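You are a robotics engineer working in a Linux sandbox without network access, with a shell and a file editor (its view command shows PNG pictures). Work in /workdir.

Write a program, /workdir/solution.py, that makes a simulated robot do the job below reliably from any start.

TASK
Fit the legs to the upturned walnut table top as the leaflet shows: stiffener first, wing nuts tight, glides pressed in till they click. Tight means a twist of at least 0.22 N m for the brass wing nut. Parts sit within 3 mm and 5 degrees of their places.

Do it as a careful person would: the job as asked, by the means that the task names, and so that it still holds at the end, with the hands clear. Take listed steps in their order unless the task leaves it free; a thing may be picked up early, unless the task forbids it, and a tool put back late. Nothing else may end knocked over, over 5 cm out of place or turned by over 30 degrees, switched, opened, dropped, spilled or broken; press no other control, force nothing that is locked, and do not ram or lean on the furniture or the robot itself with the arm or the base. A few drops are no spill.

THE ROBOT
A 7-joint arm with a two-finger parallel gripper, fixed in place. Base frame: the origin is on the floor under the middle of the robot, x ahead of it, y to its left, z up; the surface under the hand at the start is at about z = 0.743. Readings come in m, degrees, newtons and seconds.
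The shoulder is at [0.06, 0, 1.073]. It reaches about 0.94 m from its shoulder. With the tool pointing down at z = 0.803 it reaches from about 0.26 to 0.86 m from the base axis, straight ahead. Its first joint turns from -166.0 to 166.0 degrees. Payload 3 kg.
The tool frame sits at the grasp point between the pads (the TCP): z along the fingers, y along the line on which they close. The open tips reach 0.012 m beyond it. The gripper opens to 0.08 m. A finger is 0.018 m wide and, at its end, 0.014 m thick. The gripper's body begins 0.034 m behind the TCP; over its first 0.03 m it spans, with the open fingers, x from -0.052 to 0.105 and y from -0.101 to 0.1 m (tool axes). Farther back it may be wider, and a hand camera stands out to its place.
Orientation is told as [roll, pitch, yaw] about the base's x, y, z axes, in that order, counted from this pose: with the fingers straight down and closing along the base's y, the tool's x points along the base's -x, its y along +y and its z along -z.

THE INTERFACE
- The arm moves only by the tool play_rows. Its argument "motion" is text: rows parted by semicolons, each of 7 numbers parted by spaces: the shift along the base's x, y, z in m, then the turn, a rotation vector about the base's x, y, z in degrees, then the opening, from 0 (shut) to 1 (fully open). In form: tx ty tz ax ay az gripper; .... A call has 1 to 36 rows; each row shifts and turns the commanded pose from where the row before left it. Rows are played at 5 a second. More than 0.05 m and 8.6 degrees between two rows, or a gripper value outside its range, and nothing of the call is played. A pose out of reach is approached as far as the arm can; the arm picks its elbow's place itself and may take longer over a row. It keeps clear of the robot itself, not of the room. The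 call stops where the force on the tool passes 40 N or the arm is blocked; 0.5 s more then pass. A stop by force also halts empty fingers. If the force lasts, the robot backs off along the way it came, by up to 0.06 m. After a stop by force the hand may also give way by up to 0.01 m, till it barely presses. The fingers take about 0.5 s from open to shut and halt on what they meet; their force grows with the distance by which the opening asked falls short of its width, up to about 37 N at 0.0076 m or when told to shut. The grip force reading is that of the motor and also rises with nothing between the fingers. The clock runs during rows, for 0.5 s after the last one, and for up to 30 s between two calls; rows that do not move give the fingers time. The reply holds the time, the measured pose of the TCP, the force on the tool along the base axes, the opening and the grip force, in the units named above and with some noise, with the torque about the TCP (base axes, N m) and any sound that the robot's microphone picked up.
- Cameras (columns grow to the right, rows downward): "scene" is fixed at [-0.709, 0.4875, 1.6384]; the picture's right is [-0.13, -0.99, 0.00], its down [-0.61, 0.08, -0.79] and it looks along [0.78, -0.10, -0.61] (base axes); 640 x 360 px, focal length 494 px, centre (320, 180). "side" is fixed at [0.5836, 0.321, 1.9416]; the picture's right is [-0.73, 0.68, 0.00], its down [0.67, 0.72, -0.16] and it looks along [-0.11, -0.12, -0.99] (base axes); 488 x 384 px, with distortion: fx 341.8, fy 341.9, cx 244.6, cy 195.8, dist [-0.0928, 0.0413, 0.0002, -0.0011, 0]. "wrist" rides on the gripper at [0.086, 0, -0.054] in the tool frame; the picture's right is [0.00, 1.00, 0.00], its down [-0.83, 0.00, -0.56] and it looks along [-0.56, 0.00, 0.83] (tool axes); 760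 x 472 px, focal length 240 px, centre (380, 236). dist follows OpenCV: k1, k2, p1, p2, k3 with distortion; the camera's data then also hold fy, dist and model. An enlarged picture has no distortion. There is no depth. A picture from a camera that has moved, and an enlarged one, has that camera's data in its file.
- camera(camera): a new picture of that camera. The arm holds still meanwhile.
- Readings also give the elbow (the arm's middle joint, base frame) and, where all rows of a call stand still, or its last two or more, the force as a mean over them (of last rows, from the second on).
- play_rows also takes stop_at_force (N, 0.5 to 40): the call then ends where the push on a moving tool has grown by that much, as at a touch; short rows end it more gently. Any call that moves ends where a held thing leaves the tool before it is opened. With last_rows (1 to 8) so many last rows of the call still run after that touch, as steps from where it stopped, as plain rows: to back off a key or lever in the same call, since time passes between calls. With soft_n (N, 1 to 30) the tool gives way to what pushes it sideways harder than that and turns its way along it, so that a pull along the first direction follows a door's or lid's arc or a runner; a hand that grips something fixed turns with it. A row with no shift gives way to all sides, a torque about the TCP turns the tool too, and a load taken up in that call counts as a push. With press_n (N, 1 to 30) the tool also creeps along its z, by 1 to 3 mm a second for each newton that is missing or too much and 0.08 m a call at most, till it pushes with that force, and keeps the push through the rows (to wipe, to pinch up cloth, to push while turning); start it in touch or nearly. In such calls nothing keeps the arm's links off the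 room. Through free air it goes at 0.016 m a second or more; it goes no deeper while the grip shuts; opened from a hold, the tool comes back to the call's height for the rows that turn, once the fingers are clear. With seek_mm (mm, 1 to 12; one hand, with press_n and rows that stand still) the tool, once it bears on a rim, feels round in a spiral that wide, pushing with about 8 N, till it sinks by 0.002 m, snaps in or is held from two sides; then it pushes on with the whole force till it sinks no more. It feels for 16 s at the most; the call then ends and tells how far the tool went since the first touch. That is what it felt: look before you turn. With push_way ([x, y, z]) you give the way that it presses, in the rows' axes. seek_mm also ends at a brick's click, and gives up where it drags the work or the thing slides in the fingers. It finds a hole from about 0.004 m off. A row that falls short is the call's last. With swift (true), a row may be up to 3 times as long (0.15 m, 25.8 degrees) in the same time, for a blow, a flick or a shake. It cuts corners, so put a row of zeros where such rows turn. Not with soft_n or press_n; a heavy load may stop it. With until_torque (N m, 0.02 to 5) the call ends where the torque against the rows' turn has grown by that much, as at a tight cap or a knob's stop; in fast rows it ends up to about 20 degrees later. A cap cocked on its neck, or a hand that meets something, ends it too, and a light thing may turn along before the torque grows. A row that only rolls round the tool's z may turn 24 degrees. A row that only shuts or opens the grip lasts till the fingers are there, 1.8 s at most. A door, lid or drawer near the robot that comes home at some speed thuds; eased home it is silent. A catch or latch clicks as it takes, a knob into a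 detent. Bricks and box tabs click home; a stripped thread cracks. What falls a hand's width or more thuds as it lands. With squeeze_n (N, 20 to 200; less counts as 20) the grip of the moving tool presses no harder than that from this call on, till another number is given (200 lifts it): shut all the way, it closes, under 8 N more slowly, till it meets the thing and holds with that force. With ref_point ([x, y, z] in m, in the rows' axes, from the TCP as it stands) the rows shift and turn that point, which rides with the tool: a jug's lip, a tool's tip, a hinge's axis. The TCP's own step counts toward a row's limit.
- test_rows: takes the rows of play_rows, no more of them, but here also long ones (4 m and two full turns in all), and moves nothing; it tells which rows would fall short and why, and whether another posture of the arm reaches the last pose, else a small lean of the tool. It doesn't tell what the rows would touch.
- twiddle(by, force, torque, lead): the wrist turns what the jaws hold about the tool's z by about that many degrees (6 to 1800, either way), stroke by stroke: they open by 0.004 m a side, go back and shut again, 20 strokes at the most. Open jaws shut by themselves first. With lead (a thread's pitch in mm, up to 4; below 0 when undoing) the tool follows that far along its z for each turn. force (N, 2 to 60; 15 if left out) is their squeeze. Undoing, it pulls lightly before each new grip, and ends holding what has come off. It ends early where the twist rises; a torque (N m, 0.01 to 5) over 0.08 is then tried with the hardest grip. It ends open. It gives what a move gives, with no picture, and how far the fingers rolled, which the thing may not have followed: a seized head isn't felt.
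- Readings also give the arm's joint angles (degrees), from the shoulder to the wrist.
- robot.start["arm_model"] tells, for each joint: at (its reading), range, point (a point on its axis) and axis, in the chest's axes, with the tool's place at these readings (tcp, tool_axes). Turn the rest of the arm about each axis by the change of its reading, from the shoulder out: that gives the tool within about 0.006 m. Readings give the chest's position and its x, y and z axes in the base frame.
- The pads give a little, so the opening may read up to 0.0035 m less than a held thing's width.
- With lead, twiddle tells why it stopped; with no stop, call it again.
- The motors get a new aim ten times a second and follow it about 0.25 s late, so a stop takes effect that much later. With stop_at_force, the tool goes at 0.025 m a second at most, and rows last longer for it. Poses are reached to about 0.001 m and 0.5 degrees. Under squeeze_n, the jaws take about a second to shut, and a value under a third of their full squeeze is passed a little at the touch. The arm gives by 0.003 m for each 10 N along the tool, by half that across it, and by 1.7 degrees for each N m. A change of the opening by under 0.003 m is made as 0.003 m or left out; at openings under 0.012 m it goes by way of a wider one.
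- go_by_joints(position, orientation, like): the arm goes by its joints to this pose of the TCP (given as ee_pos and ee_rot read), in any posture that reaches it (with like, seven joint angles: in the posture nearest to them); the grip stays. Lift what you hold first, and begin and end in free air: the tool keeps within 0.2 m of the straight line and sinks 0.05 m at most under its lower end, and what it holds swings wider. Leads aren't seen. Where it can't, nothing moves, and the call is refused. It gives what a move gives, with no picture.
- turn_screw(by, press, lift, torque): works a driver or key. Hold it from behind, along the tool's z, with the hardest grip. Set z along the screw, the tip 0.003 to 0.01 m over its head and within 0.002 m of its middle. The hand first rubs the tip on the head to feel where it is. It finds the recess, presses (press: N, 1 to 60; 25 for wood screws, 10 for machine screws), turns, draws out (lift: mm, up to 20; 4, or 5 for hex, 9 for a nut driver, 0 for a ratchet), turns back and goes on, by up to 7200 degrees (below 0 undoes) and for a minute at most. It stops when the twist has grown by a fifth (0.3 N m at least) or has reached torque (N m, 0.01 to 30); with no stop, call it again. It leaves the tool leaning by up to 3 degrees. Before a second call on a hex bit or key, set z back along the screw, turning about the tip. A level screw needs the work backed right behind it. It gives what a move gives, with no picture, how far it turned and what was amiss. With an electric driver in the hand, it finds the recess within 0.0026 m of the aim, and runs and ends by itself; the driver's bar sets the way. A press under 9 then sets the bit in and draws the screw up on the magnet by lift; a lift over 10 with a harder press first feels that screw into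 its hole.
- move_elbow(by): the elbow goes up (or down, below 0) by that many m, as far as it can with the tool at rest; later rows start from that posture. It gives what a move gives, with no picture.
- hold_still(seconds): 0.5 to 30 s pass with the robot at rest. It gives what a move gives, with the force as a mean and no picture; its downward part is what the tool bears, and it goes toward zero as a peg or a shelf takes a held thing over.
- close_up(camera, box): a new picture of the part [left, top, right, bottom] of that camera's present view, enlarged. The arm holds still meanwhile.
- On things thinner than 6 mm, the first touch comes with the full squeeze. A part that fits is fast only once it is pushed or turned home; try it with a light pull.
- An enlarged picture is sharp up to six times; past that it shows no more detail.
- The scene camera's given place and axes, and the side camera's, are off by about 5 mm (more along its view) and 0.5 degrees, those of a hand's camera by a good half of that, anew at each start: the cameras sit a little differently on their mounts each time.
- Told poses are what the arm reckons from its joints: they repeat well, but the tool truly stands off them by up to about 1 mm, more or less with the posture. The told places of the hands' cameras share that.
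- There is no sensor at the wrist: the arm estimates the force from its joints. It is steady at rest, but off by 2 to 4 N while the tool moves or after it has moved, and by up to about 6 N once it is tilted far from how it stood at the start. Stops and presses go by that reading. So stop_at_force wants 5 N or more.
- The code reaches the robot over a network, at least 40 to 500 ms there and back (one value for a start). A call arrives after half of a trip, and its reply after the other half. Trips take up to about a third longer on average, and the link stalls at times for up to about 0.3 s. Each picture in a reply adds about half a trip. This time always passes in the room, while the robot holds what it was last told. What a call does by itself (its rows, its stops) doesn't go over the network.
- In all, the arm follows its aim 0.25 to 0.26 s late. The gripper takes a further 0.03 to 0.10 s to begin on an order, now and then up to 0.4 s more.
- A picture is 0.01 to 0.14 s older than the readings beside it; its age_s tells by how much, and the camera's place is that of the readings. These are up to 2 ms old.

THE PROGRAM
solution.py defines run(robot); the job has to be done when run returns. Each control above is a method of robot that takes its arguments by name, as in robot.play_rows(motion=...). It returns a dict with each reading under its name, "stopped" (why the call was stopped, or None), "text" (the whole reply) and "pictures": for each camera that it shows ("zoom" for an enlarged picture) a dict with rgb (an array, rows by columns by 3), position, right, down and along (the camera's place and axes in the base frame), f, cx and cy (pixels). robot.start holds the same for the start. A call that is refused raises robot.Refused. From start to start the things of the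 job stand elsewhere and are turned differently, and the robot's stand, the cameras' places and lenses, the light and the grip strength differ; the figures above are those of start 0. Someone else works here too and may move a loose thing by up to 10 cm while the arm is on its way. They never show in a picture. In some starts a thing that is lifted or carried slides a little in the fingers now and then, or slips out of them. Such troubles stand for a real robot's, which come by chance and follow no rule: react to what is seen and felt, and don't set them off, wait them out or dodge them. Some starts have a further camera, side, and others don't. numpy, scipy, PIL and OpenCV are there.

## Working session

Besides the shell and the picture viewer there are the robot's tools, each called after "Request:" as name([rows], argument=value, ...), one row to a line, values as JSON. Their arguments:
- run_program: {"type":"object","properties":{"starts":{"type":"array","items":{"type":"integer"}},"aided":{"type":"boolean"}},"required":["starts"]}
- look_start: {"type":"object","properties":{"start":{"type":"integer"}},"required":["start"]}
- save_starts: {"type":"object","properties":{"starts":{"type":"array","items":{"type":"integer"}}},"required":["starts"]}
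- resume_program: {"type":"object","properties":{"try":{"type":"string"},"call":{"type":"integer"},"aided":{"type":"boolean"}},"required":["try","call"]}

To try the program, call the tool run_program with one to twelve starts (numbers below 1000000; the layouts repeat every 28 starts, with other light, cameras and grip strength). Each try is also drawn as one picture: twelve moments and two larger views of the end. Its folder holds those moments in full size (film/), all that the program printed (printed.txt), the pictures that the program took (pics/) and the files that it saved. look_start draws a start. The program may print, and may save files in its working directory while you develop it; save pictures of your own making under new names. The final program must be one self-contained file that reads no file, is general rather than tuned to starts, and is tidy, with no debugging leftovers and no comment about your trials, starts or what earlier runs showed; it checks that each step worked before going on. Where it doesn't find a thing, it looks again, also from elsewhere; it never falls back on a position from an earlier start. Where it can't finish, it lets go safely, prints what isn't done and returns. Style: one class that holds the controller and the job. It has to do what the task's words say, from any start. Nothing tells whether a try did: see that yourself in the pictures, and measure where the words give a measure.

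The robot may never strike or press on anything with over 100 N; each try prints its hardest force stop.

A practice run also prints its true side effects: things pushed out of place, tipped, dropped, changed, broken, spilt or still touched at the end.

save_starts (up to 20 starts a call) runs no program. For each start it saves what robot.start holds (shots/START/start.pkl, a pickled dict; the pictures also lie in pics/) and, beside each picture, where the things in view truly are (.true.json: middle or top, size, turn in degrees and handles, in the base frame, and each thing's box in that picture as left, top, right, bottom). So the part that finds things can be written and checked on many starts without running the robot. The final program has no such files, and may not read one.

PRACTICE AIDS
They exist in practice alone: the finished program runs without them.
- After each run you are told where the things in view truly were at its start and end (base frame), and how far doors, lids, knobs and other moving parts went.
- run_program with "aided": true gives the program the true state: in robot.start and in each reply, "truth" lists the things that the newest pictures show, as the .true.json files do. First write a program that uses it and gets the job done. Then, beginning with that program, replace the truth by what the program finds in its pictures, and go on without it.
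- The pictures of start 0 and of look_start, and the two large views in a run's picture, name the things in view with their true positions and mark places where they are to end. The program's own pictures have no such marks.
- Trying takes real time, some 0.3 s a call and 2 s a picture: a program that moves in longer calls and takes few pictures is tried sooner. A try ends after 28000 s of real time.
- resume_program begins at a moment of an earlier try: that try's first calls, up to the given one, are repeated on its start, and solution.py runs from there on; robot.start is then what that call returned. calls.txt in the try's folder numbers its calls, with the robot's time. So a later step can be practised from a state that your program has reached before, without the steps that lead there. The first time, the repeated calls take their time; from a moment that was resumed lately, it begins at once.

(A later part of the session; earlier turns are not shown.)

```bash
cd /workdir; cat src/vis.py src/find.py
```

```text
# ---------------------------------------------------------------- fitting shapes to pictures
# A view has an image, a lens (f, cx, cy), the camera's pose and the solids of the hand.

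def view_of(picture):
    axes = Rotation.from_matrix(np.transpose([picture[name] for name in ("right", "down", "along")]))
    return Record(rgb=picture["rgb"], image=cv2.GaussianBlur(picture["rgb"].astype(np.float32), (0, 0), 0.8),
                  f=picture["f"], centre=np.array([picture["cx"], picture["cy"]]) - 0.5,
                  camera=pose(picture["position"], axes.as_matrix()), blinds=[])


def pixels_of(view, in_camera):
    depth = np.maximum(in_camera[..., 2:], 1e-3)
    return in_camera[..., :2] / depth * view.f + view.centre


def drawn(model, in_camera, view):
    """Where a shape's edge samples fall in the picture, and the unit normals of the edges there."""
    samples = samples_of(model, inverse(in_camera)[:3, 3])
    spots = pixels_of(view, apply(in_camera, samples[:, 0]))
    along = unit(pixels_of(view, apply(in_camera, samples[:, 0] + 1e-4 * samples[:, 1])) - spots)
    return spots, along[:, ::-1] * (1, -1)


def in_sight(model, in_camera, view):
    eye = inverse(in_camera)[:3, 3]
    samples = samples_of(model, eye)
    rays = unit(eye - samples[:, 0])
    points = apply(in_camera, samples[:, 0])
    spots = pixels_of(view, points)
    seen = (np.einsum("nfk,nk->nf", samples[:, 2:], rays).max(axis=1) > 0.03) & (points[:, 2] > 0.02)
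    seen &= np.all((spots > 4) & (spots < np.array(view.image.shape[1::-1]) - 5), axis=1)
    seen[seen] = ~hidden(samples[seen, 0], eye, model.solids)
    seen[seen] = ~hidden(points[seen], np.zeros(3), view.blinds)
    return seen


def colours_at(image, spots):
    grid = spots.astype(np.float32)
    return cv2.remap(image, grid[..., 0], grid[..., 1], cv2.INTER_LINEAR, borderMode=cv2.BORDER_REPLICATE)


def edges_near(view, spots, normals, reach):
    """For each sample, the signed distance in pixels to the likeliest edge, and that edge's clearness."""
    steps = np.arange(-reach - 2, reach + 2.1, 0.5)
    across = spots[:, None] + steps[:, None] * normals[:, None]
    along = (normals[:, ::-1] * (1, -1))[:, None]
    profile = np.mean([colours_at(view.image, across + offset * along) for offset in (-2, 0, 2)], axis=0)
    slope = np.linalg.norm(profile[:, 4:] - profile[:, :-4], axis=2)
    clear = slope / (profile[:, 2:-2].mean(axis=2) + 40)
    steps = steps[2:-2]
    peak = np.zeros(slope.shape, bool)
    peak[:, 1:-1] = (slope[:, 1:-1] >= slope[:, :-2]) & (slope[:, 1:-1] > slope[:, 2:])
    merit = peak * clear / (clear + 0.12) * np.exp(-0.7 * (steps / reach) ** 2)
    rows, best = np.arange(len(spots)), np.clip(merit.argmax(axis=1), 1, len(steps) - 2)
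    before, middle, after = (slope[rows, best + offset] for offset in (-1, 0, 1))
    fine = np.clip(0.25 * (before - after) / np.minimum(before - 2 * middle + after, -1e-6), -0.25, 0.25)
    return steps[best] + fine, np.clip((clear[rows, best] - 0.03) / 0.09, 0, 1) * peak[rows, best]


def fit_edges(views, staged, slack, reaches=(8, 5, 3, 2, 2)):
    """Find the changes (about as large as slack) with which staged(changes, view), a shape and its pose
    in the camera, lies on the pictures' edges. Also tells what share of the samples found an edge."""
    slack = np.array(slack, float)
    free = np.flatnonzero(slack)
    changes, support = np.zeros(len(slack)), 0.0
    for reach in reaches:
        slopes, gaps, trust = [], [], []
        for view in views:
            model, place = staged(changes, view)
            seen = in_sight(model, place, view)
            if not seen.any():
                continue
            spots, normals = (values[seen] for values in drawn(model, place, view))
            gap, clear = edges_near(view, spots, normals, reach)
            tried = [drawn(*staged(changes + 0.01 * slack * (np.arange(len(slack)) == index), view), view)[0]
                     for index in free]
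            slopes.append(100 * np.einsum("pnk,nk->np", np.array(tried)[:, seen] - spots, normals))
            gaps.append(gap)
            trust.append(clear)
        if not gaps:
            return changes, 0.0
        slopes, gaps, trust = map(np.concatenate, (slopes, gaps, trust))
        step = np.zeros(len(free))
        for width in np.geomspace(reach, max(0.6, reach / 5), 6):
            weight = trust / (1 + ((gaps - slopes @ step) / width) ** 2) ** 2 / (4 * width ** 2)
            step = np.linalg.solve(slopes.T * weight @ slopes + np.eye(len(free)),
                                   slopes.T * weight @ gaps - changes[free] / slack[free])
        changes[free] += step * slack[free]
        support = float(np.mean(trust * (np.abs(gaps - slopes @ step) < 1.5)))
    return changes, support


# ---------------------------------------------------------------- finding things in pictures

SEARCHED = (0.72, 0.36)


def silhouette(view, solids):
    """The pixels that these solids, given in the camera's axes, take up."""
    mask = np.zeros(view.image.shape[:2], np.uint8)
    for solid in solids:
        ahead = solid.corners[:, 2] > 0.02
        front, back = solid.corners[ahead][:, None], solid.corners[~ahead]
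        cuts = front + (back - front) * (front[..., 2:] - 0.02) / (front[..., 2:] - back[:, 2:])
        if ahead.any():
            spots = pixels_of(view, np.vstack([front[:, 0], cuts.reshape(-1, 3)]))
            cv2.fillConvexPoly(mask, cv2.convexHull(spots.round().astype(np.int32)), 1)
    return mask


def uncovered(view, solids):
    """The pixels that these solids leave free; those on which parts may lie don't count."""
    return cv2.dilate(silhouette(view, [solid for solid in solids if not solid.bears]), np.ones((5, 5), np.uint8)) ^ 1


def floor_plan(view, plane, half, cell):
    """What a view shows of a plane (given as a pose), as seen from straight above, and where it shows it."""
    x, y = np.meshgrid(*(np.arange(-reach, reach + cell / 2, cell) for reach in half))
    in_camera = apply(inverse(view.camera) @ plane, np.stack([x, y, 0 * x], axis=-1))
    spots = pixels_of(view, in_camera)
    shown = (in_camera[..., 2] > 0.02) & np.all((spots > 0) & (spots < view.image.shape[1::-1]), axis=-1)
    return colours_at(view.image, spots), shown & (colours_at(uncovered(view, view.blinds), spots) == 1)


def contrasts(values, shown, inner, outer, cell, yaws):
    """By how much a rectangle stands out from the band round it, for each of its yaws and each cell."""
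    cells = int(np.hypot(*outer) / cell) + 1
    offsets = np.stack(np.meshgrid(*[np.arange(-cells, cells + 1) * cell] * 2), axis=-1)
    layers = np.dstack([values * shown, shown]).astype(np.float32)
    scores = []
    for yaw in yaws:
        local = np.abs(offsets @ turn(Z, yaw)[:2, :2])
        inside = np.all(local <= inner, axis=-1)
        sums = [cv2.filter2D(layers, -1, (mask / mask.sum()).astype(np.float32), borderType=cv2.BORDER_CONSTANT)
                for mask in (inside, np.all(local <= outer, axis=-1) & ~inside)]
        within, around = (total[..., 0] / np.maximum(total[..., 1], 0.02) for total in sums)
        scores.append((within - around) * np.sqrt(np.clip(np.minimum(sums[0][..., 1], sums[1][..., 1]), 0, 1)))
    return np.array(scores)


def peaks_of(scores, plane, half, cell, yaws, count, apart):
    """The highest scores, no two of them close together, each with its pose on the plane."""
    best, peaks = scores.max(axis=0), []
    for _ in range(count):
        row, column = np.unravel_index(best.argmax(), best.shape)
        place = level((column * cell - half[0], row * cell - half[1], 0), yaws[scores[:, row, column].argmax()])
        peaks.append((best[row, column], plane @ place))
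        cv2.circle(best, (int(column), int(row)), int(apart / cell), -1.0, -1)
    return peaks


def top_guesses(views):
    """Likely poses of the walnut top, a rectangle that is redder than its surroundings."""
    plane, half, cell, yaws = pose((0.2, 0, BENCH + TOP_HEIGHT)), (0.9, 0.9), 0.008, np.arange(0, 180, 3)
    scores = 0
    for view in views:
        colours, shown = floor_plan(view, plane, half, cell)
        red = np.log(colours[..., 0] + 12) - np.log(colours[..., 1] + 12)
        red = np.clip(red - np.median(red[shown]), -0.05, 0.25)
        scores = scores + contrasts(red, shown, (0.2, 0.145), (0.24, 0.185), cell, yaws)
    return [place for _, place in peaks_of(scores, plane, half, cell, yaws, 3, 0.25)]


def colour_clue(kind, colours, walnut):
    """How well each colour suits that kind of thing, from 0 to 1, judged against the walnut's colour."""
    logs = np.log(colours + 12) - np.log(walnut + 12)
    blue, bright = logs[..., 2] - logs[..., 0], logs[..., 1]
    if kind == "nut":
        return np.clip((-0.1 - blue) / 0.2, 0, 1)
    if kind in ("top", "holder", "bench"):
        return np.clip((0.18 - abs(blue - 0.03)) / 0.06, 0, 1)
    lit = {"frame": 0.1 - bright, "stiffener": bright + 0.6, "glide": bright + 0.1}.get(kind, bright + 0.35)
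    return np.clip((blue - 0.14) / 0.12, 0, 1) * np.clip(lit / 0.2, 0, 1)


def bench_outline(view, plane, walnut):
    """Corners of the part of the wooden bench that the view shows, in the plane's axes."""
    colours, shown = floor_plan(view, plane, SEARCHED, 0.004)
    wood = cv2.morphologyEx(np.uint8(shown & (colour_clue("bench", colours, walnut) > 0.9)), cv2.MORPH_OPEN,
                            np.ones((5, 5), np.uint8))
    return cv2.convexHull(cv2.findNonZero(wood))[:, 0] * 0.004 - SEARCHED if wood.any() else np.zeros((0, 2))


def blobs_of(kind, view, plane, outline, walnut, count):
    """Poses on the plane, within the outline, where something has the colour and size of that kind of part."""
    cell, yaws, inner, outer, apart = 0.002, [0], (0.009, 0.009), (0.024, 0.024), 0.025
    if kind in ("stiffener", "frame"):
        cell, yaws, apart = 0.004, np.arange(0, 180, 3), 0.08
        inner, outer = ((0.148, 0.006), (0.17, 0.022)) if kind == "stiffener" else ((0.022, 0.135), (0.04, 0.155))
    colours, shown = floor_plan(view, plane, SEARCHED, cell)
    bench = cv2.fillConvexPoly(np.zeros(shown.shape, np.uint8), np.int32((outline + SEARCHED) / cell), 1)
    scores = contrasts(colour_clue(kind, colours, walnut) * bench, shown, inner, outer, cell, yaws)
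    return [place for score, place in peaks_of(scores, plane, SEARCHED, cell, yaws, count, apart) if score > 0.25]


def colour_match(view, kind, place, walnut):
    """The share of a thing that the view shows, and how well that coincides with a patch of its colour."""
    in_camera = inverse(view.camera) @ place
    points, inside = apply(in_camera, SHAPES[kind].edges[:, 0]), silhouette(view, placed(in_camera, SHAPES[kind].solids))
    free = uncovered(view, [solid for solid in view.blinds if hidden(points, np.zeros(3), [solid], 0.001).any()])
    band = 2 * int(0.005 * view.f / np.linalg.norm(in_camera[:3, 3])) + 3
    around = cv2.dilate(inside, np.ones((band, band), np.uint8)) & uncovered(view, view.blinds)
    judged = (inside & free | around) == 1
    clue, inside = colour_clue(kind, view.image[judged], walnut), inside[judged]
    shown = cv2.remap(free, pixels_of(view, points).astype(np.float32)[None], None, cv2.INTER_NEAREST).mean()
    return Record(shown=shown, overlap=float((clue * inside).sum() / (np.maximum(clue, inside).sum() + 1)))


def edge_layers(view, spread):
    """How clear the picture's edges are in each of 12 directions, each edge widened by so many pixels."""
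    slopes = np.stack([cv2.Sobel(view.image, -1, *order) / 4 for order in ((1, 0), (0, 1))], axis=-1)
    strength = np.linalg.norm(slopes, axis=-1)
    steepest = np.take_along_axis(slopes, strength.argmax(axis=-1)[..., None, None], axis=2)[:, :, 0]
    clear = np.clip((np.linalg.norm(strength, axis=-1) / (view.image.mean(axis=-1) + 40) - 0.03) / 0.12, 0, 1)
    facing = np.degrees(np.arctan2(steepest[..., 1], steepest[..., 0]))
    kernel = np.ones((2 * spread + 1,) * 2, np.uint8)
    return np.array([cv2.dilate(clear * (np.abs(wrap(facing - 15 * index, 180)) < 15), kernel) for index in range(12)])


def search_edges(view, model, places, reach, step, ways):
    """Slide the shape two ways from each of these poses; gives where each lies best on the edges, best first."""
    offsets = np.array(list(product(np.arange(-reach, reach + step / 2, step), repeat=2))) @ ways
    distance = np.linalg.norm(places[0][:3, 3] - view.camera[:3, 3])
    layers = edge_layers(view, int(np.ceil(0.5 * step * view.f / distance)))
    found = []
    for place in places:
        in_camera = inverse(view.camera) @ place
        seen = in_sight(model, in_camera, view)
        if seen.sum() < 12:
            continue
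        normals = drawn(model, in_camera, view)[1][seen]
        points = apply(in_camera, samples_of(model, inverse(in_camera)[:3, 3])[seen, 0])
        spots = pixels_of(view, points + (offsets @ view.camera[:3, :3])[:, None]).round().astype(int)
        columns, rows = np.clip(spots, 0, np.array(view.image.shape[1::-1]) - 1).T
        facing = (np.degrees(np.arctan2(normals[:, 1], normals[:, 0])) / 15).round().astype(int) % 12
        scores = layers[facing[:, None], rows, columns].sum(axis=0) / (seen.sum() + 6)
        scores -= 0.02 * np.linalg.norm(offsets, axis=1) / reach
        found.append((scores.max(), shifted(place, offsets[scores.argmax()])))
    return [place for _, place in sorted(found, key=lambda entry: -entry[0])]


def fit_pose(views, kind, place, slack, reaches, pivot=None):
    """Fit a thing's shape to the views; the slack of its pose is counted in the pivot's axes, if there is one."""
    pivot = pose(place[:3, 3]) if pivot is None else pivot

    def moved(change):
        return pivot @ nudged(np.eye(4), change) @ inverse(pivot) @ place

    def staged(change, view):
        return SHAPES[kind], inverse(view.camera) @ moved(change)

    change, support = fit_edges(views, staged, slack, reaches)
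    return Record(kind=kind, place=moved(change), support=support)


def fits_of(views, kind, guesses, reach, step, slack, count, pivot=None):
    """Fit a thing from the most promising guesses, each slid along those of the first two axes that have slack."""
    pixels = 2 * step * views[0].f / np.linalg.norm(guesses[0][:3, 3] - views[0].camera[:3, 3])
    ways = (np.eye(4) if pivot is None else pivot)[:3, :2] * np.sign(slack[:2])
    return [fit_pose(views, kind, start, slack, np.geomspace(max(pixels, 5), 2, 5).round(), pivot)
            for start in search_edges(views[0], SHAPES[kind], guesses, reach, step, ways.T)[:count]]
```

```bash
cd /workdir; cat src/plan.py
```

```text
# ---------------------------------------------------------------- room for the hand
# A chart holds the height of the highest thing over each cell of the bench, once for each margin,
# and the poses of the hand that have not worked out.

TIP, OPEN = 0.0129, 0.08
SHOULDER = np.array([0.06, 0.0, 1.073])
UPPER_ARM, FOREARM, LONGEST, SHORTEST, MOST_TWIST = 0.3266, 0.3928, 0.713, 0.235, 156
CELL, CHART_CORNER, CHART_SIZE = 0.002, np.array([-0.5, -1.1]), (850, 1100)
CLOSE, NEAR, ROOMY = 0.002, 0.006, 0.016
LEANS = (0, 10, -10, 20, -20, 30, -30, 38, -38, 45, -45, 49, -49)

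SKINS = {kind: skin_of([solid.corners for solid in model.solids], CELL) for kind, model in SHAPES.items()}
CAMERA_BOX = corners_of((-0.014,) * 3, (0.014,) * 3) @ turn(Y, -34).T + (0.092, 0, -0.062)
BODY_SKIN = skin_of([np.vstack([corners_of((-0.022, -0.102, -0.05), (0.022, 0.102, -0.034)),
                                corners_of((-0.032, -0.104, -0.16), (0.032, 0.104, -0.08))]),
                     corners_of((-0.053, -0.017, -0.08), (-0.02, 0.017, -0.035)),
                     np.vstack([CAMERA_BOX, corners_of((0.02, -0.014, -0.125), (0.03, 0.014, -0.095))]),
                     drum(0.046, -0.2, -0.103, count=12).solids[0].corners], 0.01)
FINGER_SKIN = skin_of([corners_of((-0.009, 0, -0.008), (0.009, 0.0145, TIP)), finger_solids(0.0)[3]], 0.004)
BOWL = np.array([turn(Z, yaw) @ turn(Y, pitch) @ X for yaw in range(0, 360, 20) for pitch in range(0, 91, 20)])


def cells_of(points):
    return tuple(np.clip(((points[:, :2] - CHART_CORNER) / CELL).astype(int), 0, np.array(CHART_SIZE) - 1).T)


def chart_of(clouds, floor, shunned):
    heights = np.full(CHART_SIZE, floor, np.float32)
    for points in clouds:
        np.maximum.at(heights, cells_of(points), points[:, 2].astype(np.float32))
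    sizes = {margin: 2 * round(margin / CELL) + 1 for margin in (CLOSE, NEAR, ROOMY)}
    return Record(heights={margin: cv2.dilate(heights, cv2.getStructuringElement(cv2.MORPH_ELLIPSE, (size, size)))
                           for margin, size in sizes.items()}, shunned=shunned)


def depth_in(chart, points, margin):
    """How far the points would have to rise to be clear."""
    return float((chart.heights[margin][cells_of(points)] - points[:, 2]).max())


def finger_skin(width):
    return np.vstack([(FINGER_SKIN + (0, width / 2, 0)) * (1, side, 1) for side in (-1, 1)])


def wrist_of(hand):
    """The two ends of the short link behind the hand."""
    front = hand[:3, 3] - 0.2104 * hand[:3, 2]
    back = SHOULDER - front
    return front, front + 0.088 * unit(back - (back @ hand[:3, 2]) * hand[:3, 2])


def arm_skin(hand):
    front, wrist = wrist_of(hand)
    forearm = unit(unit(SHOULDER - wrist) + 0.15 * Z)
    side = 0.04 * unit(np.array([forearm[1], -forearm[0], 0]))
    centres = [front, *(wrist + length * forearm + way * side for length in (0, 0.06, 0.12, 0.2) for way in (-1, 1))]
    return (np.array(centres)[:, None] + 0.055 * BOWL).reshape(-1, 3)


def body_depth(chart, hand, margin):
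    return depth_in(chart, np.vstack([apply(hand, BODY_SKIN), arm_skin(hand)]), margin) + margin / 2


def lifted_clear(chart, hand, skin):
    """The pose, raised as far as the hand and these points on it need to be well clear of everything."""
    return shifted(hand, Z * max(0.0, body_depth(chart, hand, ROOMY) + 0.006,
                                 depth_in(chart, apply(hand, skin), ROOMY) + 0.012))


def hand_at(position, yaw, tilt=(0, 0, 0)):
    return pose(position, turn(tilt, 1.0) @ turn(Z, yaw) @ FINGERS_DOWN)


def stance_of(hand):
    """The hand's pose as position, tilt and yaw, the yaw counted the way that the last joint can turn."""
    tilt, middle = aligning(-Z, hand[:3, 2]), heading(hand[:3, 3] - SHOULDER) + 45
    yaw = heading(-(tilt.T @ hand[:3, 0]))
    return np.r_[hand[:3, 3], turn_vector(tilt), middle + wrap(yaw - middle)]


def clear_of_shoulder(hand):
    """The pose, moved outward if the arm can't fold up that far."""
    front = wrist_of(hand)[0] - SHOULDER
    lack = SHORTEST + 0.07 - np.linalg.norm(front[:2])
    return shifted(hand, max(0.0, lack) * unit(front * (1, 1, 0)))


def side_on(place):
    """A pose of the hand from which a bar lies right across the wrist camera's picture."""
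    way = (place[:3, 3] - SHOULDER) * (1, 1, 0)
    spot = SHOULDER + unit(way) * np.clip(np.linalg.norm(way), 0.38, 0.72)
    return hand_at((*spot[:2], BENCH + 0.17), heading(way) + wrap(heading(place[:3, 1]) - heading(way), 180))


def way_between(start, end, step=0.04, angle=8.0):
    first, last = stance_of(start), stance_of(end)
    change = last - first
    count = max(np.linalg.norm(change[:3]) / step, (np.linalg.norm(change[3:6]) + abs(change[6])) / angle, 1)
    stances = np.linspace(first, last, int(np.ceil(count - 1e-6)) + 1)[1:]
    return [hand_at(stance[:3], stance[6], stance[3:6]) for stance in stances]


def alike(first, second):
    """Whether two poses of the hand differ by little more than their height."""
    change = change_between(first, second)
    return np.linalg.norm(change[:2]) < 0.015 and np.linalg.norm(change[3:]) < 13


def strain_of(chart, hand):
    """How awkward a pose of the hand is; infinite where it is out of reach or has no room."""
    line = wrist_of(hand)[1] - SHOULDER
    stretch, lean = np.linalg.norm(line), angle_between(hand[:3, 2], -Z)
    if not SHORTEST < stretch < LONGEST or lean > 56:
        return np.inf
    twist = abs(stance_of(hand)[6] - heading(hand[:3, 3] - SHOULDER) - 45)
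    bend = np.degrees(np.arccos((FOREARM ** 2 + stretch ** 2 - UPPER_ARM ** 2) / (2 * FOREARM * stretch)))
    overbent = bend + 12 - angle_between(line, hand[:3, 2]) > 22
    if twist > MOST_TWIST or overbent or body_depth(chart, hand, NEAR) > 0:
        return np.inf
    return (200 * max(0.0, stretch - 0.695) + 30 * max(0.0, 0.28 - stretch) + (twist / 130) ** 4 + lean / 20
            + 1.5 * (body_depth(chart, hand, ROOMY) > 0) + 4 * sum(alike(hand, other) for other in chart.shunned))


# ---------------------------------------------------------------- grips

def pinch(point, closing, width, wanted, needed, cost=0.0, gap=0.014):
    """A way to take a part: the point and the closing direction in its axes, its width there,
    how far the pads should and must reach below that point, and how much wider they open."""
    return Record(point=np.array(point), closing=closing, width=width, wanted=wanted, needed=needed, cost=cost, gap=gap)


def pinches_of(kind, place):
    if kind == "stiffener":
        return [pinch((x, 0, 0.007), Y, 0.014, 0.0008, -0.001, 60 * abs(x)) for x in np.linspace(-0.08, 0.08, 9)]
    if kind == "frame":
        return [pinch((0, side * 0.1237, 0.095), turn(X, -9.8 * side) @ Y, 0.022, 0.014, 0.012, gap=0.024)
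                for side in (-1, 1)]
    if kind == "nut":
        return [pinch((0, 0, 0.015), X, 0.039, 0.007, 0.002, 2),
                *(pinch((0, 0, 0.005), toward(90 + yaw), 0.016, 0.0035, 0.0, abs(yaw) / 15) for yaw in range(-18, 19, 9))]
    if kind == "washer":
        return [pinch((0, 0, 0.001), toward(yaw), 0.024, 0.006, -0.0012) for yaw in range(0, 180, 15)]
    if abs(place[2, 2]) < 0.97:
        return [pinch((0, 0, 0.018), place[:3, :3].T @ unit(np.cross(place[:3, 2], Z)), 0.026, 0.005, 0.002)]
    return [pinch((0, 0, 0.0155), toward(yaw), 0.026, 0.004, 0.002) for yaw in range(0, 180, 15)]


def grips_on(thing, chart, others):
    """All poses in which the hand can take a thing, given the charts with and without that thing."""
    found = []
    for way in pinches_of(thing.kind, thing.place):
        point, closing = apply(thing.place, way.point), thing.place[:3, :3] @ way.closing
        if abs(closing[2]) > 0.38:
            continue
        roll = aligning(closing * (1, 1, 0), closing)
        for side, lean in product((-90, 90), LEANS):
            rotation = roll @ turn(Z, heading(closing) + side) @ turn(Y, lean) @ FINGERS_DOWN
            tips = (corners_of((-0.009, 0, TIP - 0.0038), (0.009, 0, TIP - 0.0038)) @ rotation[2]).min()
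            reach = way.wanted + 0.003 * abs(np.sin(np.radians(lean)))
            hand = pose(point - rotation @ (0, 0, 0.0038) - roll[:, 2] * (reach + tips), rotation)
            for gap in (way.gap, 0.007):
                fingers = apply(hand, np.vstack([finger_skin(way.width + gap), finger_skin(way.width - 0.002)]))
                lift = max(0.0, depth_in(others, fingers, CLOSE) + 0.001)
                if reach - lift >= way.needed:
                    cost = (way.cost + strain_of(chart, shifted(hand, lift * Z)) + 1.5 * (gap < way.gap)
                            + 1.5 * (depth_in(others, fingers, NEAR) > lift) + 300 * lift
                            + (reach - lift < 0.003) * (thing.kind == "washer") * (6 + abs(lean) / 3))
                    found.append(Record(hand=shifted(hand, lift * Z), pinch=way, opening=way.width + gap,
                                        reach=reach - lift, cost=cost))
                    break
    return sorted((grip for grip in found if np.isfinite(grip.cost)), key=lambda grip: grip.cost)


# For each kind: the turn after which its seat repeats, the height over the seat at which it enters, the least
# and the most height at which it may be let go, and the height at which it then comes to rest.
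ENTRIES = {
    "stiffener": Record(period=180, entry=0.014, least=0.004, most=0.012, rest=0.0),
    "frame": Record(period=180, entry=0.020, least=0.0003, most=0.002, rest=0.0),
    "washer": Record(period=15, entry=0.016, least=0.003, most=0.011, rest=0.0),
    "nut": Record(period=15, entry=0.014, least=0.0078, most=0.009, rest=0.0079),
    "glide": Record(period=15, entry=0.010, least=0.002, most=0.006, rest=0.0015),
}

# The tilts through which a part that lies wrong can be righted step by step.
RIGHTING = {"nut": (20, 90, 105), "glide": (48, 90, 98, 104)}


def misfit(kind, place, seat):
    """How far a part stands off its seat at the most, sideways and upward."""
    yaw = heading(seat[:3, :3].T @ place[:3, 0])
    ideal = seat @ level((0, 0, 0), yaw if kind in SMALL else yaw - wrap(yaw, 180))
    offsets = apply(place, CORNERS[kind]) - apply(ideal, CORNERS[kind])
    return np.linalg.norm(offsets[:, :2], axis=1).max(), offsets[:, 2].max()


def poses_in(kind, seat):
    """How a part may lie that has gone into its seat, all the way or not."""
    if kind == "stiffener":
        return [seat, *(seat @ pose((side * 0.005, 0, 0.007), turn(Y, -side * 2.7)) for side in (-1, 1))]
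    return [seat @ level((0, 0, height), yaw) for height in np.arange(0, ENTRIES[kind].entry + 0.002, 0.002)
            for yaw in range(0, 180, 10 if kind == "nut" else 180)]


def drops_into(kind, seat):
    """The ways to let a held part go into its seat, as a function of how it is held."""
    way = ENTRIES[kind]
    drops = [Record(place=seat @ level((0, 0, 0), yaw), least=way.least, most=way.most, cost=0.0)
             for yaw in range(0, 360, way.period)]
    return lambda held: drops


def drops_onto(thing, top, others):
    """The ways to set a held part down on the top: as nearly upright as may be, or else as it lies now."""
    tilt, lying = tilt_of(thing.place), top[:3, :3].T @ thing.place[:3, :3]
    spots = [np.array([x, y, 0.0]) for x in (0, -0.065, 0.065) for y in (0.04, -0.04, 0.105, -0.105)]
    spots = [spot for spot in spots if depth_in(others, apply(top, spot + BOWL * (0.025, 0.025, 0)), ROOMY) < 0][:4]

    def drops(held):
        attitudes, closing = [(np.eye(3), 0.0)], heading(held[1, :3])
        if thing.kind == "glide" or abs(wrap(closing, 180)) < 25:
            attitudes += [(turn(X, side * less) @ turn(Z, -closing), less / 12)
                          for less in RIGHTING.get(thing.kind, ()) if less < tilt - 25 for side in (-1, 1)]
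        if tilt > 20 and thing.place[2, 3] < top[2, 3] - 0.005:
            attitudes.append((lying, 16.0))
        for rotation, cost in [*attitudes, (FINGERS_DOWN @ held[:3, :3], 40.0)]:
            if (rotation @ held[2, :3])[2] > -0.55:
                continue
            for spot, yaw in product(spots, range(0, 360, 30)):
                place = resting(thing.kind, turn(Z, yaw) @ rotation, spot, 0.0)
                skin = apply(place, SKINS[thing.kind][::7])
                if np.abs(np.abs(skin[:, 1]) - 0.078).max() < 0.064 and depth_in(others, apply(top, skin), NEAR) < 0.001:
                    yield Record(place=top @ place, least=0.0005, most=0.014, cost=cost + 10 * abs(spot).sum())
    return drops


def best_drop(chart, held, width, drops):
    """The least awkward of the drops, with the height at which the fingers have room to let go; or None."""
    fingers, best = finger_skin(width + 0.004), None
    for drop in drops:
        hand = drop.place @ inverse(held)
        if hand[2, 2] > -0.55:
            continue
        height = max(drop.least, depth_in(chart, apply(hand, fingers), CLOSE) + 0.0017)
        if height <= drop.most:
            strain = drop.cost + strain_of(chart, shifted(hand, height * Z)) + 150 * (height - drop.least)
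            if strain < (best.strain if best else np.inf):
                best = Record(**{**vars(drop), "height": height, "strain": strain})
    return best


def best_grip(thing, chart, others, drops, near, pull):
    """The least awkward grip with which a thing can be taken and brought to one of the drops; or None.
    Each degree by which it differs from the pose near counts against it with the weight pull."""
    grips = grips_on(thing, chart, others)
    for grip in grips:
        grip.cost += pull * (angle_between(grip.hand[:3, 2], near[:3, 2]) + abs(stance_of(grip.hand) - stance_of(near))[6])
    best = None
    for grip in sorted(grips, key=lambda grip: grip.cost):
        if best and grip.cost > best.cost - 0.3:
            break
        held = inverse(grip.hand) @ thing.place
        drop = best_drop(others, held, grip.pinch.width, drops(held))
        if drop and grip.cost + drop.strain < (best.cost if best else np.inf):
            grip.cost += drop.strain
            best = grip
    return best


def best_press(chart, point):
    """The least awkward pose in which the shut fingers touch a point from above."""
    hands = []
    for yaw, lean in product(range(0, 360, 20), LEANS[:7]):
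        rotation = turn(Z, yaw) @ turn(Y, lean) @ FINGERS_DOWN
        hands.append(pose(point - rotation @ (-0.007 * np.sign(lean), 0, TIP), rotation))
    return min(hands, key=lambda hand: strain_of(chart, hand))


# ---------------------------------------------------------------- strokes on a wing nut
# A lane is a run of yaws through which the hand, at some lean, can turn between the frame's legs.

def best_orbit(chart, nut):
    """Poses in which one finger of the open hand circles clockwise round a nut's hub, each with the bearing
    at which that finger then stands from the nut; the hand keeps its attitude. Empty if there is no room."""
    best, least = [], np.inf
    for yaw, lean, side in product(range(0, 360, 10), (0, -8, 8), (-1, 1)):
        rotation, bearings = turn(Z, yaw) @ turn(Y, lean) @ FINGERS_DOWN, range(345, 0, -30)
        middle = nut + 0.015 * Z - rotation @ (0, side * (OPEN / 2 + 0.0072), TIP - 0.005)
        hands = [pose(middle + turn(Z, yaw) @ (0.011 * ray + np.sign(ray) * (0.009, 0.0072, 0)), rotation)
                 for ray in map(toward, bearings)]
        strain = max(strain_of(chart, hand) for hand in hands[1::3])
        if strain < least and all(np.isfinite(strain_of(chart, hand))
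                                  and depth_in(chart, apply(hand, finger_skin(OPEN)), CLOSE) < 0 for hand in hands):
            best, least = [Record(hand=hand, bearing=yaw + bearing) for hand, bearing in zip(hands, bearings)], strain
    return best


def turning_hand(nut, yaw, lean):
    return pose(nut + (TIP + 0.004) * Z, turn(Z, yaw) @ turn(Y, lean) @ FINGERS_DOWN)


def lanes_at(chart, nut):
    lanes = []
    yaws = heading(nut - SHOULDER) + 45 + np.arange(-MOST_TWIST, MOST_TWIST + 1, 3)
    for lean in (0, -12, 12, -22, 22, -32, 32):
        for free, run in groupby(yaws, lambda yaw: np.isfinite(strain_of(chart, turning_hand(nut, yaw, lean)))):
            run = list(run)
            if free and len(run) > 4:
                lanes.append(Record(lean=lean, first=run[-1], last=run[1]))
    return lanes


def best_stroke(lanes, wings):
    """The lane and the yaw at which to shut the fingers, so as to turn wings at this yaw farthest clockwise.

    Shut within about 25 degrees of the wings' line, the pads take the hub and drive the wings once they lag
    by 28; up to 55 degrees they wedge the wings on; beyond that they take them by their tips."""
    best = None
    for lane in lanes:
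        for yaw in np.arange(lane.last, lane.first + 1, 3):
            lag = (wings - yaw + 15) % 180 - 15
            gain = yaw - lane.last + (lag - 28) * (lag < 55)
            merit = (min(gain, 50) - 15 * (lag > 26) - 6 * max(0, lag - 64) - 12 * max(0, 15 - gain)
                     - abs(lane.lean) / 2)
            if not best or merit > best[0]:
                best = merit, lane, yaw
    return best[1:]
```

```bash
cd /workdir; sed -n 1,400p src/job.py
```

```text
# ---------------------------------------------------------------- the controller and the job

MOUNT = pose((0.0861, 0, -0.0543), turn(Y, -34.216) @ turn(Z, 90))
PLAIN_LENS = Record(f=240.0, centre=np.array([380.0, 236.0]))
TOUCH, NUDGE, PRESSES, TWIST, STROKE_OPENING = 8, 12, (26, 34), 0.42, 0.052

# Where the hand stands to look over the bench: x and y in the bench's axes, and its yaw off their y.
STATIONS = [(0.0, -0.16, 0), (0.36, -0.16, 0), (-0.36, -0.16, 0)]
MORE_STATIONS = [(-0.2, -0.06, 40), (-0.45, -0.03, -40), (-0.2, -0.18, -70), (0.2, -0.18, 70), (0.45, -0.03, 40),
                 (0.2, -0.06, -40), (0.0, -0.03, 130)]

# What is enlarged to line a part up with its seat.
LANDMARKS = {**{kind: [CORNERS[kind]] for kind in SMALL},
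             "stiffener": [corners_of((side * 0.06, -0.045, 0), (side * 0.155, 0.045, 0.02)) for side in (-1, 1)],
             "frame": [CORNERS["frame"], *(corners_of((-0.025, side * 0.02, 0), (0.025, side * 0.06, 0.02))
                                           for side in (-1, 1))]}

# How a part may have slid (m), swung and sagged (degrees) between the fingers.
SLIPS = {**{kind: ((0,), range(-45, 46, 3), (0,)) for kind in SMALL}, "stiffener": ((0,), range(-20, 21), (0,)),
         "frame": ((0, 0.014, 0.028), range(-10, 11, 2), range(-8, 9, 2))}


class Setback(Exception):
    """A step did not work out and has to be tried again."""


class TableFitter:
    def __init__(self, robot):
        self.robot, self.reading = robot, robot.start
        self.aim, self.opening, self.mount = self.hand, self.width, MOUNT
        self.things, self.seats, self.shunned = [], seats_in_order(), []
        self.walnut, self.plane, self.outline = None, None, np.zeros((0, 2))
        self.cargo, self.held, self.held_width = None, None, 0.0

    # ------------------------------------------------------------ what is known

    @property
    def hand(self):
        attitude = Rotation.from_euler("xyz", self.reading["ee_rot"], degrees=True).as_matrix()
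        return pose(self.reading["ee_pos"], attitude @ FINGERS_DOWN)

    @property
    def width(self):
        return self.reading["gripper_width"]

    @property
    def top(self):
        return self.things[0].place

    @property
    def bench(self):
        return self.top[2, 3] - TOP_HEIGHT

    def all_of(self, *kinds):
        return [thing for thing in self.things if thing.kind in kinds]

    def loose(self, *kinds):
        taken = [self.cargo, *(seat.part for seat in self.seats)]
        return [thing for thing in self.all_of(*kinds) if not any(thing is other for other in taken)]

    def missing(self, *kinds):
        return sum(COUNTS.get(kind, 1) - len(self.all_of(kind)) for kind in kinds)

    def note(self, kind, place):
        self.things.append(Record(kind=kind, place=place, handled=False))

    def forget(self, thing):
        self.things = [other for other in self.things if other is not thing]

    def shift_top(self, place):
        """Take note that the top has moved to this place, with all that lies on it."""
        former = inverse(self.top)
        for thing in self.things:
            if thing is not self.cargo and np.all(np.abs(apply(former, middle_of(thing))[:2]) < (0.2, 0.145)):
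                thing.place = place @ former @ thing.place

    def host_of(self, seat):
        return seat.host.part if seat.host else self.things[0]

    def place_of(self, seat):
        return self.host_of(seat).place @ seat.place

    def lies_in(self, thing, seat):
        sideways, upward = misfit(thing.kind, thing.place, self.place_of(seat))
        return sideways < 0.006 and -0.003 < upward < ENTRIES[seat.kind].rest + 0.0025

    def chart(self, without=None, ends=True, more=()):
        """The heights of all that stands on the bench; past the bench's ends there may be walls."""
        standing = [thing for thing in (*self.things, *more) if thing is not self.cargo and thing is not without]
        clouds = [apply(thing.place, SKINS[thing.kind]) for thing in standing]
        if ends and len(self.outline):
            clouds.append(apply(self.plane, [(x, y, 0.6) for y in np.arange(-0.3, 0.45, CELL) for x in
                                             (self.outline[:, 0].min() - 0.045, self.outline[:, 0].max() + 0.045)]))
        return chart_of(clouds, self.bench, self.shunned)

    # ------------------------------------------------------------ moving

    def rows_through(self, way):
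        rows, aim = [], self.aim
        for target in way:
            change = change_between(aim, target)
            change = np.r_[change[:3].round(4), change[3:].round(1)]
            aim = nudged(aim, change)
            rows.append(" ".join(f"{value:.4f}" for value in (*change, min(1.0, self.opening / OPEN))))
        return "; ".join(rows), aim

    def play(self, way, **options):
        """Take the hand through these poses; tells why it was stopped, if it was."""
        for first in range(0, len(way), 36):
            motion, self.aim = self.rows_through(way[first:first + 36])
            self.reading = self.robot.play_rows(motion=motion, **options)
            stopped = self.reading["stopped"]
            if stopped:
                self.aim = self.hand
            if self.cargo:
                self.cargo.place = self.hand @ self.held
                if self.width < 0.001 or "left the tool" in (stopped or ""):
                    self.forget(self.cargo)
                    self.cargo = None
                    raise Setback("the part has slipped out of the fingers")
            if stopped:
                return stopped
        return None

    def move(self, target, step=0.02, **options):
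        return self.play(way_between(self.aim, target, step) + [target], **options)

    def rise(self, height, step=0.01):
        return self.move(shifted(self.aim, height * Z), step)

    def lower(self, target, step=0.002):
        """Go down to the target gently, ending at a touch; tells how far above it the hand has stayed."""
        self.move(target, step, stop_at_force=TOUCH)
        return self.hand[2, 3] - target[2, 3]

    def grip(self, opening):
        self.opening = opening
        self.play([self.aim] * 2)

    def resync(self):
        """In free air, take a lasting gap between the commanded and the measured pose into account."""
        gap = change_between(self.aim, self.hand)
        gap[:3] *= np.abs(gap[:3]) > 0.00055
        gap[3:] *= np.abs(gap[3:]) > 0.4
        self.aim = nudged(self.aim, gap)
        return gap.any()

    def settle(self, target):
        """Come down on a pose in free air, more exactly than a plain move does."""
        for _ in range(4):
            self.play(way_between(self.aim, shifted(target, 0.004 * Z), 0.01) + [target] * 3)
            if not self.resync():
                break

    def travel(self, target, onward=None):
        """Go up, across over everything on the bench, and down to the target, if the arm reaches it and onward."""
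        chart = self.chart(ends=False)
        skin = finger_skin(max(self.width, self.opening))
        if self.cargo:
            skin = np.vstack([skin, apply(self.held, SKINS[self.cargo.kind][::5])])
        height = max(lifted_clear(chart, hand, skin)[2, 3]
                     for hand in [self.aim, *map(clear_of_shoulder, way_between(self.aim, target, 0.012, 4.0)), target])
        up, over = (shifted(hand, (height - hand[2, 3]) * Z) for hand in (self.aim, target))
        across = [clear_of_shoulder(hand) for hand in way_between(up, over, 0.03)[:-1]]
        way = [up, up, *across, over, over, over, target, target, target]
        self.check_reach([up, *across[2::3], over, target] + [onward] * (onward is not None))
        stopped = self.play([hand for start, end in zip([self.aim, *way], way) for hand in way_between(start, end, 0.035)])
        if stopped or np.linalg.norm(self.hand[:3, 3] - target[:3, 3]) > 0.008:
            self.shunned.append(target)
            raise Setback(stopped or "the arm has fallen short")
        self.resync()

    def stand_at(self, hand):
        """Open the fingers and go to look from this pose, or from as much higher as there is room."""
        self.opening = OPEN
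        self.travel(lifted_clear(self.chart(), clear_of_shoulder(hand), finger_skin(OPEN)))

    def station(self, x, y, yaw):
        return hand_at(apply(self.plane, (x, y, 0.29)), heading(self.plane[:3, 1]) + yaw)

    def unwind(self):
        """Bring the elbow back over the arm if it has drifted sideways."""
        if abs(self.reading["joint angles"][2]) > 28:
            self.stand_at(self.station(*STATIONS[0]))
            like = np.array(self.reading["joint angles"]) * (0, 0, 0, 1, 0, 1, 1)
            like[0] = heading(self.hand[:3, 3] - SHOULDER)
            self.reading = self.robot.go_by_joints(position=self.reading["ee_pos"], orientation=self.reading["ee_rot"],
                                                   like=like.tolist())
            self.aim = self.hand

    def check_reach(self, way):
        if "fall short" in self.robot.test_rows(motion=self.rows_through(way)[0])["text"]:
            self.shunned.append(way[-1])
            raise Setback("the arm doesn't reach there")

    # ------------------------------------------------------------ looking

    def wrist_view(self, picture):
        view = view_of(picture)
        view.hand, view.camera = self.hand, self.hand @ self.mount
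        view.blinds = placed(inverse(self.mount), hand_solids(self.width))
        return view

    def look(self, points=None):
        """A picture from the wrist camera, enlarged round these points if there are any."""
        if points is None:
            return self.wrist_view(self.robot.camera(camera="wrist")["pictures"]["wrist"])
        size = 2 * PLAIN_LENS.centre
        spots = np.clip(pixels_of(PLAIN_LENS, apply(inverse(self.hand @ self.mount), points)), 0, size)
        half = np.clip((np.ptp(spots, axis=0) / size).max() * 0.6 + 0.015, 1 / 12, 0.5) * size
        middle = np.clip((spots.min(axis=0) + spots.max(axis=0)) / 2, half, size - half)
        frame = np.r_[middle - half, middle + half].round().astype(int).tolist()
        return self.wrist_view(self.robot.close_up(camera="wrist", box=frame)["pictures"]["zoom"])

    def masked(self, view, without=None):
        """The view together with all the known things that may hide something in it."""
        solids = [solid for thing in self.things if thing is not without
                  for solid in placed(inverse(view.camera) @ thing.place, SHAPES[thing.kind].solids)]
        return Record(**{**vars(view), "blinds": view.blinds + solids})

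    def best_of(self, view, fits):
        """Of several fits, the one that agrees best with the view's edges and colours; None if none does well."""
        for fit in fits:
            fit.merit = fit.support * (fit.support > 0.5)
            if fit.kind in COUNTS:
                match = colour_match(view, fit.kind, fit.place, self.walnut)
                sound = match.shown > 0.25 and fit.support > 0.58 and match.overlap + 2 * fit.support > 1.65
                fit.merit = sound * (fit.support + match.overlap / 2)
        return max((fit for fit in fits if fit.merit), key=lambda fit: fit.merit, default=None)

    def locate(self, kind, views, groups, reach, step):
        """The pose of the top, the holder or the leaflet near a guess from one of the groups, or None."""
        fit = self.best_of(views[0], [fit for guesses in groups for fit in
                                      fits_of(views, kind, guesses, reach, step, (step, step, 0.001, 0, 0, 4), 2)])
        return fit and fit.place

    def resting_guesses(self, kind, view, blob):
        """The ways in which a part may lie on the surfaces that the line of sight to a blob meets."""
        eye, spot = view.camera[:3, 3], blob[:3, 3]
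        beds = {round(self.bench + height, 4) for height in (0, RIDGE_HEIGHT * (kind == "washer"))}
        for thing in self.all_of("top", "holder", "frame") if kind in SMALL else self.all_of("top"):
            beds |= {round(solid.corners[:, 2].max() + 0.001 * (thing.kind == "top"), 4)
                     for solid in placed(thing.place, SHAPES[thing.kind].solids)
                     if solid.bears and hidden(eye + 1.3 * (spot - eye)[None], eye, [solid], -0.008)[0]}
        guesses = []
        for bed, (rotation, period) in product(beds, RESTS[kind]):
            height = bed + min(np.ptp(CORNERS[kind] @ rotation[2]) / 2, 0.01)
            middle = eye + (spot - eye) * (height - eye[2]) / (spot[2] - eye[2])
            yaws = range(0, period, 12) if kind in SMALL else heading(blob[:3, 0]) + np.arange(-4.5, 5, 1.5)
            lengthwise = blob[:3, int(kind == "frame")]
            guesses += [resting(kind, turn(Z, yaw) @ rotation, middle + shift * lengthwise, bed)
                        for yaw in yaws for shift in ((0,) if kind in SMALL else (-0.05, 0, 0.05))]
        return guesses

    def identify(self, kinds, blob, hints=(), without=None):
        """Enlarge a spot and find which of these kinds of part lies there, and how; None if none does."""
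        small = kinds[0] in SMALL
        around = blob[:3, 3] + corners_of((-0.024,) * 3, (0.024,) * 3) if small else apply(blob, CORNERS[kinds[0]])
        view = self.masked(self.look(around), without)
        reach, step, slack = (0.012, 0.001, (0.0007, 1.5, 1.5, 6)) if small else (0.028, 0.002, (0.0003, 0.2, 0.2, 3))
        fits = [fit for kind in kinds for fit in
                fits_of([view], kind, self.resting_guesses(kind, view, blob), reach, step, (step, step, *slack), 6)]
        if hints:
            fits += fits_of([view], kinds[0], hints, 0.004, 0.0007, (step, step, *slack), 3)
        others = [middle_of(thing) for thing in self.all_of(*kinds) if thing is not without]
        return self.best_of(view, [fit for fit in fits if all(np.linalg.norm(middle_of(fit) - other) > 0.012
                                                              for other in others)])

    def refind(self, thing, seat=None):
        """Measure anew how a thing lies, maybe in a seat at this pose; forgets it if it is no longer there."""
        blob = pose(middle_of(thing), thing.place[:3, :3]) if thing.kind in SMALL else shifted(thing.place, 0.005 * Z)
        fit = self.identify([thing.kind], blob, [thing.place, *(() if seat is None else poses_in(thing.kind, seat))], thing)
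        if fit:
            thing.place = fit.place
        else:
            self.forget(thing)
        return bool(fit)

    def scan(self, view):
        """Check the loose parts nearby against a picture, and look in it for those that are missing."""
        for thing in self.loose(*COUNTS):
            match = colour_match(self.masked(view, thing), thing.kind, thing.place, self.walnut)
            nearby = np.linalg.norm(middle_of(thing) - view.camera[:3, 3]) < 0.42
            if nearby and match.shown > 0.6 and match.overlap < 0.45:
                self.refind(thing)
        if self.missing("leaflet"):
            self.find_leaflet([view])
        for kinds in (["frame"], ["stiffener"], ["nut"], ["washer", "glide"]):
            for sought in filter(self.missing, kinds):
                for blob in blobs_of(sought, self.masked(view), self.plane, self.outline, self.walnut,
                                     self.missing(*kinds) + 1):
                    fit = self.missing(sought) and self.identify(kinds, blob)
                    if fit and self.missing(fit.kind):
                        self.note(fit.kind, fit.place)
        self.find_holder()

    def find_leaflet(self, views):
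        views = [self.masked(view) for view in views]
        groups = [[self.top @ level((x, 0.24, -TOP_HEIGHT), yaw) for yaw in range(-30, 31, 2)]
                  for x in (-0.2, -0.1, 0, 0.1, 0.2)]
        place = self.locate("leaflet", views, groups, 0.07, 0.005)
        if place is not None and colour_match(views[0], "leaflet", place, self.walnut).overlap > 0.5:
            self.note("leaflet", place)

    def find_holder(self):
        """The holder has the bench's colour, so it is sought under the washers that lie on its ridge."""
        washers = np.array([thing.place[:3, 3] for thing in self.loose("washer")
                            if abs(thing.place[2, 3] - self.bench - RIDGE_HEIGHT) < 0.003]).reshape(-1, 3)
        for holder in self.all_of("holder"):
            if np.any(np.abs(apply(inverse(holder.place), washers)[:, :2] - (0.028, 0)) > (0.012, 0.125)):
                self.forget(holder)
        if not self.missing("holder") or not len(washers):
            return
        middle = washers.mean(axis=0)
        yaws = range(0, 360, 3)
        if len(washers) > 1:
            yaws = heading(washers[-1] - washers[0]) + np.array([-91, -90, -89, 89, 90, 91])
        guesses = [level((*middle[:2], self.bench), yaw) @ pose((-0.028, y, 0))
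                   for yaw in yaws for y in np.arange(-0.09, 0.1, 0.03)]
        view = self.look(np.vstack([apply(guess, CORNERS["holder"]) for guess in guesses]))
        place = self.locate("holder", [self.masked(view)], [guesses], 0.006, 0.0015)
        if place is not None:
            self.note("holder", place)

    def survey(self, *kinds):
        """Look over the bench from one station after another till nothing of these kinds is missing."""
        stations = sorted(STATIONS, key=lambda spot: np.linalg.norm((self.station(*spot) - self.aim)[:3, 3]))
        for x, y, yaw in stations + MORE_STATIONS:
            if not self.missing(*kinds):
                break
            try:
                self.stand_at(self.station(x, y, yaw))
            except Setback:
                continue
            view = self.look()
            if not yaw:
                corners = np.vstack([self.outline, bench_outline(self.masked(view), self.plane, self.walnut)])
                self.outline = corners[ConvexHull(corners).vertices] if len(corners) > 2 else corners
            self.scan(view)

    def find_top(self, guesses):
        """Look down on each guess in turn, and then all round, till the top is in view."""
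        around = [pose(SHOULDER + 0.55 * toward(yaw)) for yaw in (0, 45, 90, -45, -90)]
        self.rise(max(0.0, BENCH + 0.36 - self.aim[2, 3]), 0.025)
        for guess in guesses + around:
            way = (guess[:3, 3] - SHOULDER) * (1, 1, 0)
            spot = SHOULDER + unit(way) * np.clip(np.linalg.norm(way) - 0.1, 0.38, 0.6)
            self.move(hand_at((*spot[:2], BENCH + 0.36), heading(way)), 0.035)
            self.play([self.aim])
            view = self.look()
            rough = top_guesses([view])[0]
            place = self.locate("top", [view], [[rough @ level((0, 0, 0), yaw) for yaw in range(-15, 16, 2)]], 0.06, 0.004)
            if place is not None:
                colours, shown = floor_plan(view, place, (0.19, 0.13), 0.004)
                self.walnut = np.median(colours[shown], axis=0)
                return place @ level((0, 0, 0), 180 * (place[:3, 1] @ way < 0)), view
        raise Setback("the table top is nowhere to be seen")

    def check_top(self):
        """Look whether the top is still where it was."""
        self.stand_at(self.station(*STATIONS[0]))
        view = self.masked(self.look(), self.things[0])
        near = fit_pose([view], "top", self.top, (0.001, 0.001, 0, 0, 0, 0.3), (3, 2, 2))
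        far = fits_of([view], "top", [self.top @ level((0, 0, 0), yaw) for yaw in range(-30, 31, 2)], 0.1, 0.004,
                      (0.004, 0.004, 0, 0, 0, 2), 2)
        near.support += 0.05
        fit = self.best_of(view, [near, *far])
        if fit and np.abs(apply(fit.place, STUDS) - apply(self.top, STUDS)).max() > 0.002:
            self.shift_top(fit.place)

    def inspect(self, seat):
        """Look whether a part that is missing lies in this seat."""
        place = self.place_of(seat)
        self.stand_at(best_press(self.chart(), place[:3, 3] + 0.08 * Z) if seat.kind in SMALL else side_on(place))
        self.note(seat.kind, place)
        self.refind(self.things[-1], place)

    def feel_top(self):
        """Touch the top with the fingertips to learn its height."""
        spot = apply(self.top, (0, -0.06, TIP + 0.012))
        self.opening = 0.02
        self.travel(hand_at(spot, heading(spot - SHOULDER)))
        if self.lower(shifted(self.aim, -0.03 * Z), 0.001) < 0.003:
            raise Setback("the fingers haven't met the table top")
        self.top[2, 3] = self.hand[2, 3] - TIP
        self.opening = OPEN

    def calibrate(self):
        """Find how the wrist camera sits on the hand, and the top exactly, from views all round the studs."""
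        views = []
        for x, yaws in ((-0.145, (-60, 30, 120)), (0.145, (120, 30, -60))):
            spot = apply(self.top, (x, 0, 0))
            for yaw in yaws:
                self.travel(hand_at(spot + (0.125 if yaw == 30 else 0.155) * Z, heading(spot - SHOULDER) + yaw))
                views.append(self.look(spot + corners_of((-0.05, -0.05, 0), (0.05, 0.05, STUD_HEIGHT))))
                if yaw == 30:
                    views.append(self.look())

        def staged(change, view):
            camera = view.hand @ self.mount @ nudged(np.eye(4), change[6:])
```

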